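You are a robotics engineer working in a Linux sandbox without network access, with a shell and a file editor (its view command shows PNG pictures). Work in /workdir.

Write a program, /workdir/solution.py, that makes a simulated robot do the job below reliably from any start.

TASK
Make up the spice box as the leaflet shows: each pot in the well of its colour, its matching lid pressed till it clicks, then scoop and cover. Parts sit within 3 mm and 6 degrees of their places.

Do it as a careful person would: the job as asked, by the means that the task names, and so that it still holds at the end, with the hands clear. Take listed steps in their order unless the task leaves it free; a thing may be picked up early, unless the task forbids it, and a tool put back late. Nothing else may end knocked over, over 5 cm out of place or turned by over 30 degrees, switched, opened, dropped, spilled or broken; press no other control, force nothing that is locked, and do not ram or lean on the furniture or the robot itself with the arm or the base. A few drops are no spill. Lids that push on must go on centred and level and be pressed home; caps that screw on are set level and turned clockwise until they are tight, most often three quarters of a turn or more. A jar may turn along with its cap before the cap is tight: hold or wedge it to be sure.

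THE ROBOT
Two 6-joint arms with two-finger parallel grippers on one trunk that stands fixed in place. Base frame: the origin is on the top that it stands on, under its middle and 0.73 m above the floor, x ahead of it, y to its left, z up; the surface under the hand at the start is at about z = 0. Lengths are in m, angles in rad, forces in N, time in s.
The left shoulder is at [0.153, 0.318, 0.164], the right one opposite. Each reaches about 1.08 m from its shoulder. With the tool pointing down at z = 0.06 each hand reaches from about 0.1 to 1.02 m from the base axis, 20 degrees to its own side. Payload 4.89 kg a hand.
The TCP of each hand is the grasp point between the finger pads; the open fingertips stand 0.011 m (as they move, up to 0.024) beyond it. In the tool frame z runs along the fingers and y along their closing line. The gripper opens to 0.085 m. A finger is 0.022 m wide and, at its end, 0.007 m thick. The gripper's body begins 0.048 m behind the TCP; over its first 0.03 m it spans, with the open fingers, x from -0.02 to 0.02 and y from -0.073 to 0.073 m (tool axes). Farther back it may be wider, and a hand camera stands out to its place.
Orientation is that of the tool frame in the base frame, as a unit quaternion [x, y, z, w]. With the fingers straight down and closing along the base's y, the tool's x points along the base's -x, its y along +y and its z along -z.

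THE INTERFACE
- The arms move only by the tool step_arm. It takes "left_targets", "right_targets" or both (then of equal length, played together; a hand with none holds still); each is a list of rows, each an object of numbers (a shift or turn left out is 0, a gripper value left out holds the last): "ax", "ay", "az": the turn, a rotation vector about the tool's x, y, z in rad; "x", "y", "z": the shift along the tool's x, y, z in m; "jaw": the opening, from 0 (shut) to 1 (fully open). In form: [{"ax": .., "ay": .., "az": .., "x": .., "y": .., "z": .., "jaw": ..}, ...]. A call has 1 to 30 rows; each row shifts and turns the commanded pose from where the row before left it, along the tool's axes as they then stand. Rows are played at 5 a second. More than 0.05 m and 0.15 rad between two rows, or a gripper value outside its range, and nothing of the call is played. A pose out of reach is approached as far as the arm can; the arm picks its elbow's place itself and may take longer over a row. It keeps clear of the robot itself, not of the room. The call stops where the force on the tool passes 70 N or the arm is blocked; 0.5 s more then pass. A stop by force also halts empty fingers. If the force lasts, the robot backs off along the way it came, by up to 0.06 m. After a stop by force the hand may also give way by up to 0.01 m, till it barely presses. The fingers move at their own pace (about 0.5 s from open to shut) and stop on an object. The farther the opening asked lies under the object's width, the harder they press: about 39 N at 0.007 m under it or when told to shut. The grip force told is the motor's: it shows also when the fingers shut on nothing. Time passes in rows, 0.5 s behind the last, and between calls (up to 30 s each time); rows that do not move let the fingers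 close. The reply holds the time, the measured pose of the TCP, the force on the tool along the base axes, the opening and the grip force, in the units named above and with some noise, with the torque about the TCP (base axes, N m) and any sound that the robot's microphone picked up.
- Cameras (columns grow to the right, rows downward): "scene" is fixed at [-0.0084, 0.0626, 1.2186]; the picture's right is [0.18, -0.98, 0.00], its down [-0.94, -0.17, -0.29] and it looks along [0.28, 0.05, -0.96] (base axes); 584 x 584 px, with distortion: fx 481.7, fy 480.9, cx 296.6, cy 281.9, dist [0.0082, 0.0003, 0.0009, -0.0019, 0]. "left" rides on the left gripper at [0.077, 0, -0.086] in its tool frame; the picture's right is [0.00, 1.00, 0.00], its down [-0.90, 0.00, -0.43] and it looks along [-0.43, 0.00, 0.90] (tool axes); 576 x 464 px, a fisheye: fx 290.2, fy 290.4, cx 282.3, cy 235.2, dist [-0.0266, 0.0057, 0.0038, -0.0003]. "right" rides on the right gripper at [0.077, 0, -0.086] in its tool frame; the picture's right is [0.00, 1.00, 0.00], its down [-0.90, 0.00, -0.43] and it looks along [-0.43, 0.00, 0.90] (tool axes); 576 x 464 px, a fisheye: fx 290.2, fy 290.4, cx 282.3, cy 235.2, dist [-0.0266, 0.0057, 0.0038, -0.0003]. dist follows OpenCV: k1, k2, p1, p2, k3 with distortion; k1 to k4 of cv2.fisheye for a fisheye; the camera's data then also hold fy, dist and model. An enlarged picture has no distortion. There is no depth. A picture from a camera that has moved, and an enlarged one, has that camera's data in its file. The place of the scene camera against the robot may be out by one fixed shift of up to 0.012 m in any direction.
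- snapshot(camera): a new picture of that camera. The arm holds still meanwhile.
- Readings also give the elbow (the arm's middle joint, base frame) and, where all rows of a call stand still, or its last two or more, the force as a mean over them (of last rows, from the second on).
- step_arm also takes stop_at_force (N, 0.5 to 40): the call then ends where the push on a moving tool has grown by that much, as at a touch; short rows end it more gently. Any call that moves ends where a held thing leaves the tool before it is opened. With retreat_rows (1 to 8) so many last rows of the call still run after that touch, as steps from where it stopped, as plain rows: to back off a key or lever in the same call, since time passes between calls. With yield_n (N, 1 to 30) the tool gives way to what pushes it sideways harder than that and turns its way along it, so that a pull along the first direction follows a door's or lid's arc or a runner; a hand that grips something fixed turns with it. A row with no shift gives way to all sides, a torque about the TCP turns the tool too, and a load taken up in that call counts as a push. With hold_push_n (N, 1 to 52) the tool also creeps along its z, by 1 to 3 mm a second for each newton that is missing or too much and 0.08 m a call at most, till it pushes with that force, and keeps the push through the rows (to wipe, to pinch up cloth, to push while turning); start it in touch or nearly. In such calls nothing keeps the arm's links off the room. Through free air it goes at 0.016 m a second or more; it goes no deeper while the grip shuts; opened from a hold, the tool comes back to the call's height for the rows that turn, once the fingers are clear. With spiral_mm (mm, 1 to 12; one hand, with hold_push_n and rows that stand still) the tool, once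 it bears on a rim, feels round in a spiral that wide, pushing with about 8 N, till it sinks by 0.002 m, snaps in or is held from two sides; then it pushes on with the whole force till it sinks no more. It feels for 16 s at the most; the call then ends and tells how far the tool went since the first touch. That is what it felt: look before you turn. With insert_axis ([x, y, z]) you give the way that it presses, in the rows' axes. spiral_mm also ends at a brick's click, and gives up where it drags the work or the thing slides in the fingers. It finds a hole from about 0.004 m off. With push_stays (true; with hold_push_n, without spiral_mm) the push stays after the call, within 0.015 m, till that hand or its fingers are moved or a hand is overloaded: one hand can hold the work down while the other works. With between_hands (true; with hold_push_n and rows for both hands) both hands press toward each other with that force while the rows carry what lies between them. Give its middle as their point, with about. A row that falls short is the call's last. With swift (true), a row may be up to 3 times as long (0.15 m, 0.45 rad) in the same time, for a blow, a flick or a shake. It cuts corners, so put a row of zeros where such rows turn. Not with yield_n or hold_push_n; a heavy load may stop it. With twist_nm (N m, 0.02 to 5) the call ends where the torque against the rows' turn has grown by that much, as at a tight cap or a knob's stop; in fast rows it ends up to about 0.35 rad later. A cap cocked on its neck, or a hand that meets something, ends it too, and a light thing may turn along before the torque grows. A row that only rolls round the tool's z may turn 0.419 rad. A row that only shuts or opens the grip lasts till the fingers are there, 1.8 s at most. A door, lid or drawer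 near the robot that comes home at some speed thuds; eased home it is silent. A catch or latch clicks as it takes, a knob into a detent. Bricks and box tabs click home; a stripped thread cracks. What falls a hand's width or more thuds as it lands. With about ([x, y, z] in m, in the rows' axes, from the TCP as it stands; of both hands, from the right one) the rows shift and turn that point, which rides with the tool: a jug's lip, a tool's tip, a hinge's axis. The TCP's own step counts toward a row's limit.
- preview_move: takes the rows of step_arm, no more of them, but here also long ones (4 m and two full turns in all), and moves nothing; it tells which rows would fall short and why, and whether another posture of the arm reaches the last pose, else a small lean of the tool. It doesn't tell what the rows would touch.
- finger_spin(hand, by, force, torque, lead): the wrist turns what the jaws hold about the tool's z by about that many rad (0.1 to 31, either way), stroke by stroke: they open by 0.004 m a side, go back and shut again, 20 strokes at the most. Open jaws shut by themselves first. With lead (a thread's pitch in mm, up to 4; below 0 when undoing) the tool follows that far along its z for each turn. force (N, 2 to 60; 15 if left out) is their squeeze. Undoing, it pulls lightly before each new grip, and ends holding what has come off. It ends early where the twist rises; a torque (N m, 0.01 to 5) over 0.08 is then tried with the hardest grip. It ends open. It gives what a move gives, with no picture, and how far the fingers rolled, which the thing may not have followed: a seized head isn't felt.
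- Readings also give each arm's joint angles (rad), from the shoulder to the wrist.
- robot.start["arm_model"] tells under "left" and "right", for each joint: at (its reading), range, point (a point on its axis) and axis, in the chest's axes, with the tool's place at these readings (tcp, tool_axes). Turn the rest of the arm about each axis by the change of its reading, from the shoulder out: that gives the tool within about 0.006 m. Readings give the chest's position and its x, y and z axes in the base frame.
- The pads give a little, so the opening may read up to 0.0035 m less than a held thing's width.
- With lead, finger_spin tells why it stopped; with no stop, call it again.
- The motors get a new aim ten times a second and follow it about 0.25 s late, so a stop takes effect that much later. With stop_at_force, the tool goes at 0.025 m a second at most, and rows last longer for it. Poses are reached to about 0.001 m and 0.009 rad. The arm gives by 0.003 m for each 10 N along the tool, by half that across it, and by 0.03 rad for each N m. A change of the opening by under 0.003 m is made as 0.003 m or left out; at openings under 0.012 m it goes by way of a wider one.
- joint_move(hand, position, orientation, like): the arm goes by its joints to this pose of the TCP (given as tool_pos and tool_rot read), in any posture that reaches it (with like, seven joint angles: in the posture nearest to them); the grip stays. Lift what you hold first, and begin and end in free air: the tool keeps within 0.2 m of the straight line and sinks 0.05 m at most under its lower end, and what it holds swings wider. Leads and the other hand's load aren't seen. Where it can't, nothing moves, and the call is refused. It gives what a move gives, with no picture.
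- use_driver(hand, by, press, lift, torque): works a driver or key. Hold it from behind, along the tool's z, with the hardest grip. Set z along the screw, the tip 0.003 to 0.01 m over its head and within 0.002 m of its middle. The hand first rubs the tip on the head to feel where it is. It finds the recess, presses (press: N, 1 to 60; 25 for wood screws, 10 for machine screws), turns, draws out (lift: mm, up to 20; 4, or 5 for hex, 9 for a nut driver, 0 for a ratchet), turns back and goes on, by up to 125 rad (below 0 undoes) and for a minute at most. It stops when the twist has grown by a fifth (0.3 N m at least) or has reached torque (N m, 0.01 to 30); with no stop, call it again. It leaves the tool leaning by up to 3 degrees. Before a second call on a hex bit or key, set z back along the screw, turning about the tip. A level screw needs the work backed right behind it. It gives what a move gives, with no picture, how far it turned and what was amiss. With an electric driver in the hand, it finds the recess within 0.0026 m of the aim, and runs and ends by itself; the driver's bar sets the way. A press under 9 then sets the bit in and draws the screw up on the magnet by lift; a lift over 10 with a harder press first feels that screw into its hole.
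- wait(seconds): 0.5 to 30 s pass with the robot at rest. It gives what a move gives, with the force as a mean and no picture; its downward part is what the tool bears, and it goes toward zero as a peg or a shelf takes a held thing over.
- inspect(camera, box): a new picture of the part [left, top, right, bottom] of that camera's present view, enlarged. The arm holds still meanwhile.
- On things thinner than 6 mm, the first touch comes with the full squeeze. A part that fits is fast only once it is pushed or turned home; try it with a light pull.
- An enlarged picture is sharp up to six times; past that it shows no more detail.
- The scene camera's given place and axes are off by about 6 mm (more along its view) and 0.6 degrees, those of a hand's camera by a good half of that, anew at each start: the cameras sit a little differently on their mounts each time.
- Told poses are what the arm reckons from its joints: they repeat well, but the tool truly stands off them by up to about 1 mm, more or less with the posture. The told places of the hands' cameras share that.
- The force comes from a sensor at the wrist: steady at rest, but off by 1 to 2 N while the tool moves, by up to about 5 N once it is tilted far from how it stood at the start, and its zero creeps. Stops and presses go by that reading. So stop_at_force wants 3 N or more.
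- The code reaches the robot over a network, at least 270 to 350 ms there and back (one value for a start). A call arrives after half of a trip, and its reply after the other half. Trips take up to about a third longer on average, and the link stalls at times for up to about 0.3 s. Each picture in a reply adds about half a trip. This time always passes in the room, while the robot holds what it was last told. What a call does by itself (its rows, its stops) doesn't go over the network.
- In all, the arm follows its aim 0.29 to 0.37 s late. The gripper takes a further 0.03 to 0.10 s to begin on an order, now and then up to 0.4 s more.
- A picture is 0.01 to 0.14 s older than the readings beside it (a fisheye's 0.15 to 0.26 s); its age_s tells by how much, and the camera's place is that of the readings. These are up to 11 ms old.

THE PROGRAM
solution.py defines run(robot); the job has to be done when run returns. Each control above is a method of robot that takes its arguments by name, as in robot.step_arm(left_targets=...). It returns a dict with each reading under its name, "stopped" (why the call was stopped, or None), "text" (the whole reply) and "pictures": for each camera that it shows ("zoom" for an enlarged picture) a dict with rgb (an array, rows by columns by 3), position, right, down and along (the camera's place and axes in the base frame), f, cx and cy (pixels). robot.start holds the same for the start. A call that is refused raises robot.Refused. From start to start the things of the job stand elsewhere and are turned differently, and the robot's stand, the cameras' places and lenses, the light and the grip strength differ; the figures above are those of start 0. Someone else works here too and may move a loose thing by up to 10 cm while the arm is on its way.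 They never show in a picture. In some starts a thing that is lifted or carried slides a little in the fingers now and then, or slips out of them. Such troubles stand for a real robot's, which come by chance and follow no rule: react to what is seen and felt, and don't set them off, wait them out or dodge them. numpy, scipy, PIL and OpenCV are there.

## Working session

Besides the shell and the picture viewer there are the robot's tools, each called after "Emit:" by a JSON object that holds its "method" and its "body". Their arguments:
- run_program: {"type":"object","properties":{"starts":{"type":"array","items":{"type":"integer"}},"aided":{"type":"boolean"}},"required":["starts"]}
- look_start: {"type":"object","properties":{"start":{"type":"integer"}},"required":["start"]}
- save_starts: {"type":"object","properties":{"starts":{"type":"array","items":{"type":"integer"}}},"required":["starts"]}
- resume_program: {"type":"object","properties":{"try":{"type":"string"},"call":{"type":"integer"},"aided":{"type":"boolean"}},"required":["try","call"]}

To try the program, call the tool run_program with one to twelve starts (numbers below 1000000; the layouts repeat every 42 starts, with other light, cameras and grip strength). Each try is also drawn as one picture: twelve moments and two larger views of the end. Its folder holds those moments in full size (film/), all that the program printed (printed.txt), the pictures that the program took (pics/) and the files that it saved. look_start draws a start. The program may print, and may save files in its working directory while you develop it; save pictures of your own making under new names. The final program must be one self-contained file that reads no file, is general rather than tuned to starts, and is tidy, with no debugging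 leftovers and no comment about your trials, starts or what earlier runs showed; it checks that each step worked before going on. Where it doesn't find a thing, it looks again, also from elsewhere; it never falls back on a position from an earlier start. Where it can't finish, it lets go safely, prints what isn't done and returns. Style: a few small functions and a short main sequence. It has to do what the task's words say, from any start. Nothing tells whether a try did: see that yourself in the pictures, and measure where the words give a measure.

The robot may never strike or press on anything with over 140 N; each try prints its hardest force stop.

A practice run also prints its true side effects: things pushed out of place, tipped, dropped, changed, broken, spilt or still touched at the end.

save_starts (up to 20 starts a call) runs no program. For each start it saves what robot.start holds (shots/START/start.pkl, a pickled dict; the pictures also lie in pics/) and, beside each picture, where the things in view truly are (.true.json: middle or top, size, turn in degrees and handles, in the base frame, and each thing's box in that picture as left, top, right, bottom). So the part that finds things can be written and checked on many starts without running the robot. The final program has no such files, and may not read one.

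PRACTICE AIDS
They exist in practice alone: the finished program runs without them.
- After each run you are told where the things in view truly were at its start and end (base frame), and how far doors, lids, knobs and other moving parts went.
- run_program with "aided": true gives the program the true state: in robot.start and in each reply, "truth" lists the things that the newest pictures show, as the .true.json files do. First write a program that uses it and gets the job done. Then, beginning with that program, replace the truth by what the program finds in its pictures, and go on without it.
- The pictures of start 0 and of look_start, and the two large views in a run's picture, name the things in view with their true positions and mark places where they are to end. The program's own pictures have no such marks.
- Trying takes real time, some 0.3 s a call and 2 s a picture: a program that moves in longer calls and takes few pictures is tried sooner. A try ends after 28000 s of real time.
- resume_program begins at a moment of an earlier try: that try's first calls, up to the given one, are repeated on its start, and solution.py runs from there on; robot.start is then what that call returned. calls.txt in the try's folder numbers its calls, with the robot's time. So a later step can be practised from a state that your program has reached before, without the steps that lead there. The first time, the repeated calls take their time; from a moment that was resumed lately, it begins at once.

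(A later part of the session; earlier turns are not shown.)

```bash
cd /workdir && wc -l solution.py && ls runs | tail -15 && cat solution.py
```

```text
843 solution.py
026_start49
026_start50
026_start58
026_start61
027_start20
027_start21
027_start22
027_start23
027_start24
027_start25
027_start26
027_start27
027_start28
027_start29
027_start30
"""Make up the spice box: six pots, their lids, the scoop and the cover, in the leaflet's order.

Every part is round, so each is found by matching its circles to the edges in an enlarged hand
camera picture. Both cameras are first calibrated on the rings of the box's base.
"""
from dataclasses import dataclass
from itertools import product

import cv2
import numpy as np
from scipy.ndimage import maximum_filter
from scipy.optimize import least_squares, linear_sum_assignment, minimize
from scipy.spatial.transform import Rotation as Rot

MM = 0.001
X, Y, UP = np.eye(3)
LEVEL = Rot.identity()
DOWN = Rot.from_quat([0, 1, 0, 0])
OPEN = 0.085        # the gripper's widest opening
CRUISE = 0.135      # height of the TCP at which empty fingers clear every part
NEAREST = 0.27      # how close a wrist can come to its arm's foot in any pose
FARTHEST = 0.48     # how far ahead a leaning wrist may swing without nearing the leaflet


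def unit(v):
    return v / np.linalg.norm(v, axis=-1, keepdims=True)


def heading(angle):
    return np.stack([np.cos(angle), np.sin(angle), np.zeros_like(angle)], -1)


def spin(angle):
    return Rot.from_rotvec(UP * angle)


def span(v):
    """The length of v as seen from above."""
    return np.hypot(v[..., 0], v[..., 1])


def slant(rot):
    """The angle between a frame's z and the vertical."""
    return np.arccos(min(abs(rot.apply(UP)[2]), 1))


def is_tipped(rot):
    return slant(rot) > 0.01


def circle(radius, height, side=False, count=40):
    """Rows of point, tangent and outward normal (zero unless on a side wall); sizes in mm."""
    out = heading(np.linspace(0, 2 * np.pi, count, endpoint=False))
    return np.stack([(out * radius + UP * height) * MM, np.cross(UP, out), out * side], 1)


def shifted(outline, by):
    return outline + np.outer([1, 0, 0], by)


def tint(rgb):
    """Two measures of hue and one of brightness, weighted so that shade counts little."""
    r, g, b = np.add(rgb, 1.0).T
    total = r + g + b
    return np.stack([(r - g) / total, (g - b) / total, 0.08 * np.log(total)], -1)


def fingertip(gap):
    """How far the fingertips stand beyond the TCP at this opening."""
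    return np.sqrt(0.0575 ** 2 - (gap / 2 - 0.0055) ** 2) - 0.033


def finger_boxes(gap):
    """Corners of the boxes that make up the two fingers, in the tool frame."""
    tip, pad = fingertip(gap), gap / 2
    boxes = [(0.0115, (pad, pad + 0.008), (tip - 0.038, tip)),
             (0.0140, (pad + 0.005, pad + 0.016), (tip - 0.040, tip - 0.013)),
             (0.0200, (pad + 0.002, pad + 0.030), (-0.048, tip - 0.034)),
             (0.0200, (0.0, 0.073), (-0.060, -0.045))]
    return np.array([list(product((-x, x), np.multiply(y, s), z)) for x, y, z in boxes for s in (1, -1)])


class View:
    """An enlarged picture of a hand camera, with its corrected pose and its edges."""

    def __init__(self, picture, mount, fingers):
        self.rgb, self.f = picture["rgb"], picture["f"]
        self.centre = np.array([picture["cx"], picture["cy"]])
        self.told = (np.array(picture["position"]),
                     Rot.from_matrix(np.transpose([picture[k] for k in ("right", "down", "along")])))
        self.origin, self.axes = self.pose(mount)
        self.open = np.ones(self.rgb.shape[:2], np.float32)
        for box in fingers:
            cv2.fillConvexPoly(self.open, cv2.convexHull(self.pixels(box).round().astype(np.int32)), 0)
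        self.edges = self.find_edges()
        self.blurred = {}

    def pose(self, mount):
        origin, rot = self.told
        return origin + rot.apply(mount[:3]), (rot * Rot.from_rotvec(mount[3:])).as_matrix()

    def pixels(self, points):
        q = (points - self.origin) @ self.axes
        return self.f * q[..., :2] / np.maximum(q[..., 2:], MM) + self.centre

    def find_edges(self):
        """Thin edges as (cos, sin) of twice their direction, so that polarity does not count."""
        image = cv2.GaussianBlur(np.sqrt(self.rgb.astype(np.float32) + 10), (0, 0), 1.2)
        gx, gy = cv2.Sobel(image, -1, 1, 0), cv2.Sobel(image, -1, 0, 1)
        twice = np.arctan2((2 * gx * gy).sum(2), (gx * gx - gy * gy).sum(2))
        size = np.sqrt((gx * gx + gy * gy).sum(2))
        nx, ny = np.cos(twice / 2), np.sin(twice / 2)
        v, u = np.indices(size.shape, np.float32)
        ridge = np.all([size >= cv2.remap(size, u + s * nx, v + s * ny, cv2.INTER_LINEAR) for s in (1, -1)], 0)
        weight = ridge * self.open * np.clip(size / np.median(size) / 2 - 1, 0, 1)
        return np.dstack([-weight * np.cos(twice), -weight * np.sin(twice)]).astype(np.float32)

    def sample(self, image, pixels):
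        flat = pixels.reshape(-1, pixels.shape[-2], 2).astype(np.float32)
        return cv2.remap(image, flat, None, cv2.INTER_LINEAR).reshape(*pixels.shape[:-1], -1)

    def support(self, outline, places, rot, blur):
        """The share of the visible outline that lies on edges (to within blur), for each place."""
        places = np.atleast_2d(places)
        sigma = max(1.0, round(2 * blur * self.f / np.linalg.norm(places.mean(0) - self.origin)) / 2)
        if sigma not in self.blurred:
            field = cv2.GaussianBlur(self.edges, (0, 0), sigma) * (sigma * np.sqrt(2 * np.pi))
            self.blurred[sigma] = np.dstack([field, self.open]).astype(np.float32)
        points, tangents, normals = np.moveaxis(outline @ rot.as_matrix().T, 1, 0)
        shares = []
        for chunk in np.array_split(places, len(places) // 2000 + 1):
            world = chunk[:, None] + points
            at = self.pixels(world)
            du, dv = np.moveaxis(unit(self.pixels(world + tangents * MM) - at + 1e-9), -1, 0)
            a, b, seen = np.moveaxis(self.sample(self.blurred[sigma], at), -1, 0)
            faces = ((self.origin - world) * normals).sum(-1) >= 0
            hit = faces * (a * (du * du - dv * dv) + b * 2 * du * dv)
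            shares.append(hit.sum(1) / np.maximum((faces * seen).sum(1), 0.5 * faces.sum(1) + 1))
        return np.concatenate(shares)

    def fit(self, outline, place, rot=LEVEL, shifts=(X, Y), turns=(), blurs=(1.5, 0.7, 0.3)):
        """Move the outline along the given shifts and turns until it lies best on the edges."""
        n, pivot = len(shifts), rot.apply(outline[:, 0].mean(0))

        def moved(x):
            turn = Rot.from_rotvec(x[n:] @ np.reshape(turns, (-1, 3)) * MM)
            return place + x[:n] @ np.array(shifts) * MM + pivot - turn.apply(pivot), turn * rot

        x = np.zeros(n + len(turns))
        for blur in blurs:
            best = minimize(lambda x: 1e-4 * x @ x - self.support(outline, *moved(x), blur * MM)[0], x,
                            method="Nelder-Mead",
                            options=dict(initial_simplex=x + blur * np.eye(len(x) + 1, len(x)),
                                         xatol=0.05 * blur, fatol=1e-3))
            x = best.x
        return (*moved(x), self.support(outline, *moved(x), blurs[-1] * MM)[0])

    def scan(self, outline, middle, reach, count, step=0.003, rot=LEVEL):
        """The likeliest places for an outline, near the middle and at its height."""
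        ticks = np.arange(-reach, reach, step)
        grid = middle + ticks[:, None, None] * X + ticks[None, :, None] * Y
        shares = self.support(outline, grid.reshape(-1, 3), rot, 0.7 * step).reshape(grid.shape[:2])
        peaks = shares == maximum_filter(shares, 7)
        return grid[peaks][np.argsort(-shares[peaks])[:count]]

    def locate(self, outline, near, rots=(LEVEL,), turns=()):
        """Find an outline within a centimetre or so of a place, at whatever distance it stands."""
        coarse, fine = (np.array(list(product(t, t))) @ self.axes.T[:2] * MM
                        for t in (np.arange(-12, 12.1, 1.5), np.arange(-1.2, 1.3, 0.4)))
        ray = near + rots[0].apply(outline[:, 0].mean(0)) - self.origin
        seeds = []
        for rot in rots:
            layers = np.multiply.outer(np.arange(0.88, 1.11, 0.012), ray + coarse)
            layers += self.origin - rot.apply(outline[:, 0].mean(0))
            shares = self.support(outline, layers.reshape(-1, 3), rot, 0.8 * MM).reshape(len(layers), -1)
            places = np.vstack([layer[best] + fine for layer, best in zip(layers, shares.argmax(1))])
            shares = self.support(outline, places, rot, 0.4 * MM)
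            seeds.append((shares.max(), places[shares.argmax()], rot))
        shifts = (*self.axes.T[:2], 3 * unit(ray))
        return max((self.fit(outline, place, rot, shifts, turns, (0.5, 0.3))
                    for _, place, rot in sorted(seeds, key=lambda seed: -seed[0])[:3]), key=lambda fit: fit[2])

    def colour_gaps(self, points, colours):
        """How far the colour at these points is from each of the given ones."""
        seen = np.median(self.sample(self.rgb, self.pixels(points)), 0)
        return np.linalg.norm(tint(colours) - tint(seen), axis=1)


class Trouble(Exception):
    """A step did not work and has to be tried afresh."""


def tool(yaw, lean=0.0):
    """Fingers down and the camera looking along yaw; lean tips the wrist over that way."""
    return Rot.from_euler("yz", [lean, yaw]) * DOWN


def row(start, start_rot, end, end_rot):
    """The row of step_arm that leads from one pose to another."""
    values = [*start_rot.inv().apply(end - start), *(start_rot.inv() * end_rot).as_rotvec()]
    return dict(zip(("x", "y", "z", "ax", "ay", "az"), map(float, values)))


def pose_numbers(pos, rot):
    return np.r_[pos, (rot * DOWN.inv()).as_euler("xyz")]


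class Hand:
    """One arm with its gripper and camera."""

    def __init__(self, robot, side, sounds):
        self.robot, self.side, self.sounds = robot, side, sounds
        self.foot = np.array(robot.start["arm_model"][side]["point"][0]) * [1, 1, 0]
        self.read(robot.start)
        self.aim, self.awkward = self.rot, []
        self.held, self.offset, self.tilt, self.grasp = None, np.zeros(3), LEVEL, (0.0, 0.0)
        self.mount = np.zeros(6)
        self.lens = robot.start["pictures"][side]
        self.lens_at = self.rot.inv().apply(self.lens["position"] - self.pos)
        self.lens_axes = self.rot.inv().apply([self.lens[k] for k in ("right", "down", "along")])

    def read(self, reply):
        self.pos = np.array(reply[self.side + "_tool_pos"])
        self.rot = Rot.from_quat(reply[self.side + "_tool_rot"])
        self.gap, self.stopped = reply[self.side + "_finger_gap"], reply["stopped"]
        if reply.get("heard"):
            self.sounds.append(reply["heard"])

    def clicked(self):
        return any("snap" in sound or "click" in sound for sound in self.sounds)

    def play(self, rows, **options):
        """Play rows until they end or are stopped, and notice if the held part has gone."""
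        for first in range(0, len(rows), 30):
            self.read(self.robot.step_arm(**{self.side + "_targets": rows[first:first + 30]}, **options))
            if self.stopped:
                break
        if (self.aim.inv() * self.rot).magnitude() > 0.025:
            self.aim = self.rot
        if self.held and self.gap < self.held.kind.width - 0.006:
            lost, self.held = self.held, None
            lost.place = self.carried() * [1, 1, 0]
            self.jaw(lost.kind.width + 0.010)
            raise Trouble(f"the {lost} has left the fingers")

    def carried(self):
        """Where the foot of the held part is."""
        return self.pos + self.rot.apply(self.offset)

    def bearing(self, place):
        return np.arctan2(place[1] - self.foot[1], place[0] - self.foot[0])

    def wrist(self, pos, rot):
        """Where the wrist would be, seen from above and from the arm's foot."""
        return (pos - rot.apply(UP * 0.242) - self.foot) * [1, 1, 0]

    def rows_between(self, start, end, count):
        """Rows that ease from pose to pose, never the back way round, with the wrist clear of the foot."""
        shares = (1 - np.cos(np.linspace(0, np.pi, count + 1))) / 2
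        poses, nearest = [start], min(NEAREST, span(self.wrist(*start)), span(self.wrist(*end)))
        for share in shares[1:-1]:
            state = (1 - share) * pose_numbers(*start) + share * pose_numbers(*end)
            rot = Rot.from_euler("xyz", state[3:]) * DOWN
            wrist = self.wrist(state[:3], rot)
            poses.append((state[:3] + unit(wrist) * max(nearest - span(wrist), 0), rot))
        return [row(*a, *b) for a, b in zip(poses, [*poses[1:], end])]

    def can_follow(self, poses):
        poses = [(self.pos, self.aim), *poses]
        rows = [r for a, b in zip(poses, poses[1:]) for r in self.rows_between(a, b, 10)]
        return "fall short" not in self.robot.preview_move(**{self.side + "_targets": rows})["text"]

    def move(self, pos, rot=None, gap=None):
        """Go to a pose through free air, starting and ending gently."""
        rot = self.aim if rot is None else rot
        change = pose_numbers(pos, rot) - pose_numbers(self.pos, self.aim)
        pace = 0.018 if self.held else 0.026
        count = int(max(np.linalg.norm(change[:3]) / pace, np.linalg.norm(change[3:]) / 0.085)) + 2
        rows = self.rows_between((self.pos, self.aim), (pos, rot), count)
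        if gap is not None:
            rows[0]["jaw"] = gap / OPEN
        self.aim = rot
        self.play(rows)
        if not self.stopped and 0.004 < np.linalg.norm(self.pos - pos) < 0.03:
            self.play([row(self.pos, rot, pos, rot)])
        if self.stopped or np.linalg.norm(self.pos - pos) > 0.008:
            self.give_up(pos, rot, f"the {self.side} hand did not get through")

    def give_up(self, pos, rot, reason):
        """Note a pose that was not reached, so that another is chosen next time."""
        self.awkward.append((pos, rot))
        raise Trouble(reason)

    def rise(self, height=CRUISE):
        if self.pos[2] < height - 0.005:
            self.move(np.r_[self.pos[:2], height])

    def rest(self):
        home = self.foot + [0.31, 0, 0.26]
        if np.linalg.norm(self.pos - home) > 0.01:
            self.rise(CRUISE + 0.03)
            self.move(home, tool(0), OPEN)

    def settle(self, target, point=(0, 0, 0)):
        """Nudge the tool until a point that rides with it stands at the target."""
        for _ in range(4):
            error = target - self.pos - self.rot.apply(point)
            if np.linalg.norm(error * [1, 1, 0.3]) < 0.35 * MM:
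                break
            self.play([row(np.zeros(3), self.aim, 0.8 * error, self.aim)])

    def feel(self, shift, step=0.002, force=4.0):
        """Move straight and slowly; True if the way was free, False if something was touched."""
        count = int(np.linalg.norm(shift) / step) + 1
        self.play([row(np.zeros(3), self.aim, shift / count, self.aim)] * count, stop_at_force=force)
< truncated lines 333-552 >
...for well in WELLS]


def solve_mount(sights, base, turn):
    """The camera's offset and the base's place and turn that make all views of the rings agree."""
    def misses(x):
        rings, across = np.r_[x[6:8], DECK] + spin(x[8]).apply(WELLS), []
        for view, seen in sights:
            origin, axes = view.pose(x[:6])
            across.append(np.cross((rings - origin) @ axes, unit((seen - view.origin) @ view.axes)))
        return np.r_[np.ravel(across) / (0.2 * MM), x[:6] / 0.015]

    best = least_squares(misses, np.r_[np.zeros(6), base[:2], turn.as_rotvec()[2]], loss="soft_l1", x_scale=MM)
    if np.median(np.abs(best.fun)) > 2:
        raise Trouble("the views of the base do not agree")
    return best.x[:6], np.r_[best.x[6:8], 0], spin(best.x[8])


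def measure_held(hand):
    """See how the part sits in the fingers; gives the tool's orientation that holds it level, or None."""
    kind, place = hand.held.kind, hand.carried()
    view = hand.look(place + UP * kind.height * 0.6, kind.size + 0.012, at_held=True)
    rots = [hand.rot * Rot.from_rotvec(Y * tilt) * hand.tilt for tilt in (0, -0.1, 0.1, -0.2, 0.2, -0.3, 0.3)]
    seen, rot, share = view.locate(kind.outline, place, rots, kind.turns)
    if share < 0.55:
        return None
    hand.offset, hand.tilt = hand.rot.inv().apply(seen - hand.pos), hand.rot.inv() * rot
    return Rot.from_rotvec(np.cross(rot.apply(UP), UP)) * hand.rot


def press(hand, lid):
    """Press on the knob with shut fingers until the lid has clicked."""
    above = np.r_[lid.place[:2], LID.seat + LID.height + fingertip(0) + 0.008]
    hand.move(np.r_[above[:2], CRUISE], tool(hand.bearing(above)), 0.0)
    hand.feel(above - hand.pos, 0.005)
    hand.settle(above)
    hand.feel(-UP * 0.012)
    for force in (35, 50):
        hand.play([{}] * 10, hold_push_n=force)
        if hand.clicked():
            break
    hand.rise()
    if not hand.clicked():
        raise Trouble(f"the {lid} did not click")


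# Spots ahead of the robot and to either side that are looked over when something has to be found.
SPOTS = np.array([[0.34, 0.0, 0], [0.32, -0.32, 0], [0.32, 0.28, 0]])


class Job:
    """What is known of the box and its parts, and the steps that put them together."""

    def __init__(self, robot):
        self.robot, self.sounds = robot, []
        self.hands = [Hand(robot, side, self.sounds) for side in ("right", "left")]
        self.parts = [Part(kind, spice) for kind in (POT, LID) for spice in SPICES] + [Part(SCOOP), Part(COVER)]
        self.base, self.turn, self.wells = None, LEVEL, {"": np.zeros(3)}

    def seat(self, part):
        return self.base + self.turn.apply(self.wells[part.spice]) + UP * part.kind.seat

    def obstacles(self, but):
        """The places and bulks of the base and of all parts but one."""
        found = [(self.seat(p) if p.seated else p.place, p.kind.bulk) for p in self.parts
                 if p is not but and p.place is not None]
        return [*found, (self.base, ((0.107, DECK),))]

    def hand_for(self, place):
        """The nearer hand, with the other one out of its way."""
        hand, other = sorted(self.hands, key=lambda h: span(h.foot - place))
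        other.rest()
        return hand

    def find_base(self):
        for spot in SPOTS:
            hand = self.hand_for(spot)
            hand.overlook(spot)
            place, turn, share = match_base(hand.look(spot, 0.25), EMPTY_BASE, spot, np.radians(np.arange(0, 60, 3)))
            if share > 0.45:
                self.base, self.turn = place, turn
                return
        raise Trouble("the base is not to be seen")

    def calibrate(self, hand):
        """Work out how the camera sits on the hand from four views of the wells, and name the wells."""
        self.hand_for(hand.foot)
        sights, gaps = [], 0
        for turn, lean, distance in ((-0.9, 0, 0.3), (-1.55, 0, 0.2), (-0.1, 0.45, 0.2), (1.45, 0, 0.2)):
            rot = tool(hand.bearing(self.base) - turn * np.sign(hand.foot[1]), lean)
            hand.move(hand.facing(self.base + UP * DECK, distance, rot), rot, OPEN)
            view = hand.look(self.base + UP * DECK, 0.12)
            rings = find_rings(view, self.base, self.turn)
            gaps += np.array([view.colour_gaps(at + circle(28.5, 0)[:, 0], PAINTS) for at in rings])
            sights.append((view, rings))
        hand.mount, self.base, self.turn = solve_mount(sights, self.base, self.turn)
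        self.wells.update({SPICES[j]: WELLS[i] for i, j in zip(*linear_sum_assignment(gaps))})

    def prepare(self):
        """Find the base, calibrate both cameras on it and look over the parts to either side."""
        self.find_base()
        for hand in self.hands:
            self.calibrate(hand)
        for spot in SPOTS[1:]:
            self.survey(spot)

    def track_base(self, hand):
        """Check where the base stands now, with what is in it."""
        tops = {spice: RING for spice in SPICES}
        tops.update({p.spice: shifted(p.kind.outline[:-40], UP * p.kind.seat) for p in self.parts if p.seated})
        outline = np.vstack([DISC, *(shifted(top, self.wells[spice]) for spice, top in tops.items())])
        place, turn, share = hand.look(self.base + UP * DECK, 0.13).fit(outline, self.base, self.turn, turns=(15 * UP,))
        moved = share < 0.22
        if moved:
            hand.rise(0.25)
            yaws = self.turn.as_rotvec()[2] + np.radians(np.arange(-30, 30, 3))
            place, turn, share = match_base(hand.look(self.base, 0.25), outline, self.base, yaws)
        if share >= 0.22:
            self.base, self.turn = place, turn
        if moved:
            raise Trouble("the base is not where it was")

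    def height_near(self, track, part, margin=0.0):
        """The top of the highest thing that a part would pass over along this track."""
        return max([0.0] + [at[2] + top for at, bulk in self.obstacles(part) for radius, top in bulk
                            if span(track - at).min() < radius + part.kind.radius + margin])

    def could_rest(self, part, place, lie):
        """Whether a part at this place would be neither inside the base nor in the air."""
        lowest = 0.003 if span(place - self.base) < 0.1 else -0.006
        return lowest < place[2] < self.height_near(place, part) + 0.012 + part.kind.radius * np.sin(slant(lie))

    def survey(self, spot, yaw=0.0, lost=None):
        """Note where the loose parts around this spot stand."""
        hand = self.hand_for(spot)
        hand.overlook(spot, yaw)
        taken = {}
        for share, place, lie, spice, kind in find_parts(hand, spot, lost):
            part = next(p for p in self.parts if p.kind is kind and p.spice == spice)
            top = place + lie.apply(UP * kind.height)
            if (share > 0.6 and part not in taken and self.could_rest(part, place, lie)
                    and all(np.linalg.norm(top - other) > 0.025 for other in taken.values())):
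                taken[part] = top
                if part is lost or (place[2] < 0.012 and not part.seated):
                    part.place, part.lie = place, lie
                    part.home = place if part.home is None else part.home

    def search(self, part):
        """Look for a part where it last was, then everywhere, then from another side."""
        last = [] if part.place is None else [part.place * [1, 1, 0]]
        part.place = None
        for yaw, spot in product((0.0, 0.7), [*last, *SPOTS]):
            self.survey(spot, -yaw * np.sign(spot[1]), part)
            if part.place is not None:
                return
        raise Trouble(f"the {part} is not to be seen")

    def make_room(self, part):
        """Return any loose part that has been shifted up against this one."""
        for other in self.parts:
            if other is not part and other.place is not None and not other.seated:
                close = part.kind.radius + other.kind.radius + 0.028
                if span(other.place - part.place) < min(close, span(other.home - part.place) - 0.005):
                    self.put_back(self.pick(other))

    def choose_pose(self, hand, part, place, lie, gap, leans):
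        """The best yaw and lean for holding the part at this place that the arm can reach."""
        for yaw, lean in ranked_poses(hand, part.kind, place, lie, gap, leans, self.obstacles(part))[:12]:
            pos, rot = grasp_pose(part.kind, place, lie, yaw, lean)
            if hand.can_follow([(np.r_[pos[:2], CRUISE + 0.02], rot), (pos, rot)]):
                return yaw, lean
        raise Trouble(f"there is no room to hold the {part}")

    def pick(self, part):
        """Come down on a part in two stages, looking at it before each, and grip it."""
        kind, opening = part.kind, part.kind.width + 0.016
        hand = self.hand_for(part.place)
        hand.rise()
        leans = np.radians([0, *range(10, 50, 5), *([-10, -20, -30] if is_tipped(part.lie) else [])])
        hand.grasp = self.choose_pose(hand, part, part.place, part.lie, opening, leans)
        pos, rot = grasp_pose(kind, part.place, part.lie, *hand.grasp)
        hand.move(np.r_[pos[:2], max(CRUISE, pos[2] + 0.05)], rot, OPEN)
        for above, step in ((kind.height - kind.grip + 0.008, 0.005), (0.0, 0.002)):
            share, place, lie, spice = examine(hand, kind, part.place, part.lie)
            if share < 0.6 or spice != part.spice:
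                raise Trouble(f"the {part} is not where it was")
            part.place, part.lie = place, lie
            pos, rot = grasp_pose(kind, place, lie, *hand.grasp)
            hand.move(np.r_[pos[:2], hand.pos[2]], gap=opening)
            hand.feel(pos + UP * above - hand.pos, step)
            if hand.pos[2] > pos[2] + above + 0.003:
                hand.give_up(pos, rot, f"the fingers met something on their way to the {part}")
        hand.jaw(kind.width - 0.012)
        if abs(hand.gap - kind.width) > 0.004:
            hand.jaw(opening)
            raise Trouble(f"the {part} did not come between the fingers")
        hand.held = part
        hand.offset, hand.tilt = hand.rot.inv().apply(part.place - hand.pos), hand.rot.inv() * part.lie
        return hand

    def carry(self, hand, goal, rot):
        """Lift the held part just over what stands in the way and bring its foot over the goal."""
        height = 0.016 + max(0.048, self.height_near(np.linspace(hand.carried(), goal, 30), hand.held, 0.03))
        lowest = hand.carried()[2] - hand.held.kind.radius * np.sin(slant(hand.rot * hand.tilt))
        hand.rise(hand.pos[2] + height - lowest)
        hand.move(np.r_[goal[:2], height] - rot.apply(hand.offset), rot)

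    def put_back(self, hand):
        """Set the held part down where it was first seen."""
        self.carry(hand, hand.held.home, tool(*hand.grasp))
        hand.set_down()

    def find_mouth(self, hand, part):
        """The middle of the opening that takes the part, brought down to the table."""
        self.track_base(hand)
        guess = self.seat(part) * [1, 1, 0]
        view = hand.look(guess + UP * part.kind.brim, part.kind.radius + 0.015)
        seed = view.scan(part.kind.mouth, guess, 0.004 if part.kind is LID else 0.002, 1, 0.0005)[0]
        mouth, _, share = view.fit(part.kind.mouth, seed, blurs=(0.3,))
        if share < (0.2 if part.kind is COVER else 0.5):
            raise Trouble(f"the place for the {part} is not clear")
        return mouth

    def insert(self, hand, part):
        """Bring the held part over its seat, line it up by eye and lower it until it rests."""
        kind = part.kind
        yaw, lean = self.choose_pose(hand, part, self.seat(part), LEVEL, kind.width + 0.010, hand.grasp[1:])
        aside = (0.045 + 0.04 * lean) * heading(yaw) * (kind is not COVER)
        self.carry(hand, self.seat(part) + aside, tool(yaw, lean))
        mouth = self.find_mouth(hand, part)
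        rot = measure_held(hand)
        if rot is None:
            self.put_back(hand)
            raise Trouble(f"the {part} sat badly in the fingers")
        above = mouth + UP * (kind.brim + 0.005)
        hand.move(np.r_[mouth[:2], hand.carried()[2]] - rot.apply(hand.offset), rot)
        if hand.feel(above - hand.carried(), 0.004):
            hand.settle(above, hand.offset)
            hand.feel(-UP * (above[2] - kind.seat + 0.005), 0.0015, 5)
        if hand.carried()[2] > kind.seat + 0.0035 and not hand.clicked():
            hand.give_up(hand.pos, hand.rot, f"the {part} did not go in")
        hand.let_go()

    def in_seat(self, part):
        return np.linalg.norm(part.place - self.seat(part)) < 0.004 and slant(part.lie) < 0.1

    def check_seated(self, hand, part):
        share, part.place, part.lie, spice = examine(hand, part.kind, self.seat(part))
        part.seated = share > 0.5 and spice == part.spice and self.in_seat(part)
        if not part.seated:
            raise Trouble(f"the {part} does not sit in its place")

    def take_stock(self, part):
        """Find out how things stand with a part, and clear the way to it."""
        for hand in self.hands:
            if hand.held is part:
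                return
            if hand.held:
                self.put_back(hand)
        self.search(part)
        part.seated = self.in_seat(part)
        if not part.seated:
            self.make_room(part)

    def install(self, part, again):
        """Take up the work on a part wherever it stands, and finish it."""
        if again or part.place is None:
            self.take_stock(part)
        if part.seated:
            hand = self.hand_for(part.place)
        else:
            hand = next((h for h in self.hands if h.held), None) or self.pick(part)
            self.insert(hand, part)
            self.check_seated(hand, part)
        if part.kind is LID:
            press(hand, part)
        part.done = True
        self.sounds.clear()

    def withdraw(self, again):
        """Put back what is still held, or else set it down where it is, and take both hands away."""
        for hand in self.hands:
            if hand.held and again:
                hand.set_down()
            elif hand.held:
                self.put_back(hand)
        for hand in self.hands:
            hand.rest()

    def persist(self, step, tries):
        """Repeat a step, telling it whether it has failed before; False if it never goes through."""
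        for count in range(tries):
            try:
                step(count > 0)
                return True
            except (Trouble, self.robot.Refused) as trouble:
                print(trouble)
        return False


def run(robot):
    job = Job(robot)
    if job.persist(lambda again: job.prepare(), 3):
        for part in job.parts:
            if not job.persist(lambda again: job.install(part, again), 6):
                break
    job.persist(job.withdraw, 3)
    undone = [str(part) for part in job.parts if not part.done]
    print("Not done: " + ", ".join(undone) if undone else "The spice box is made up.")
```

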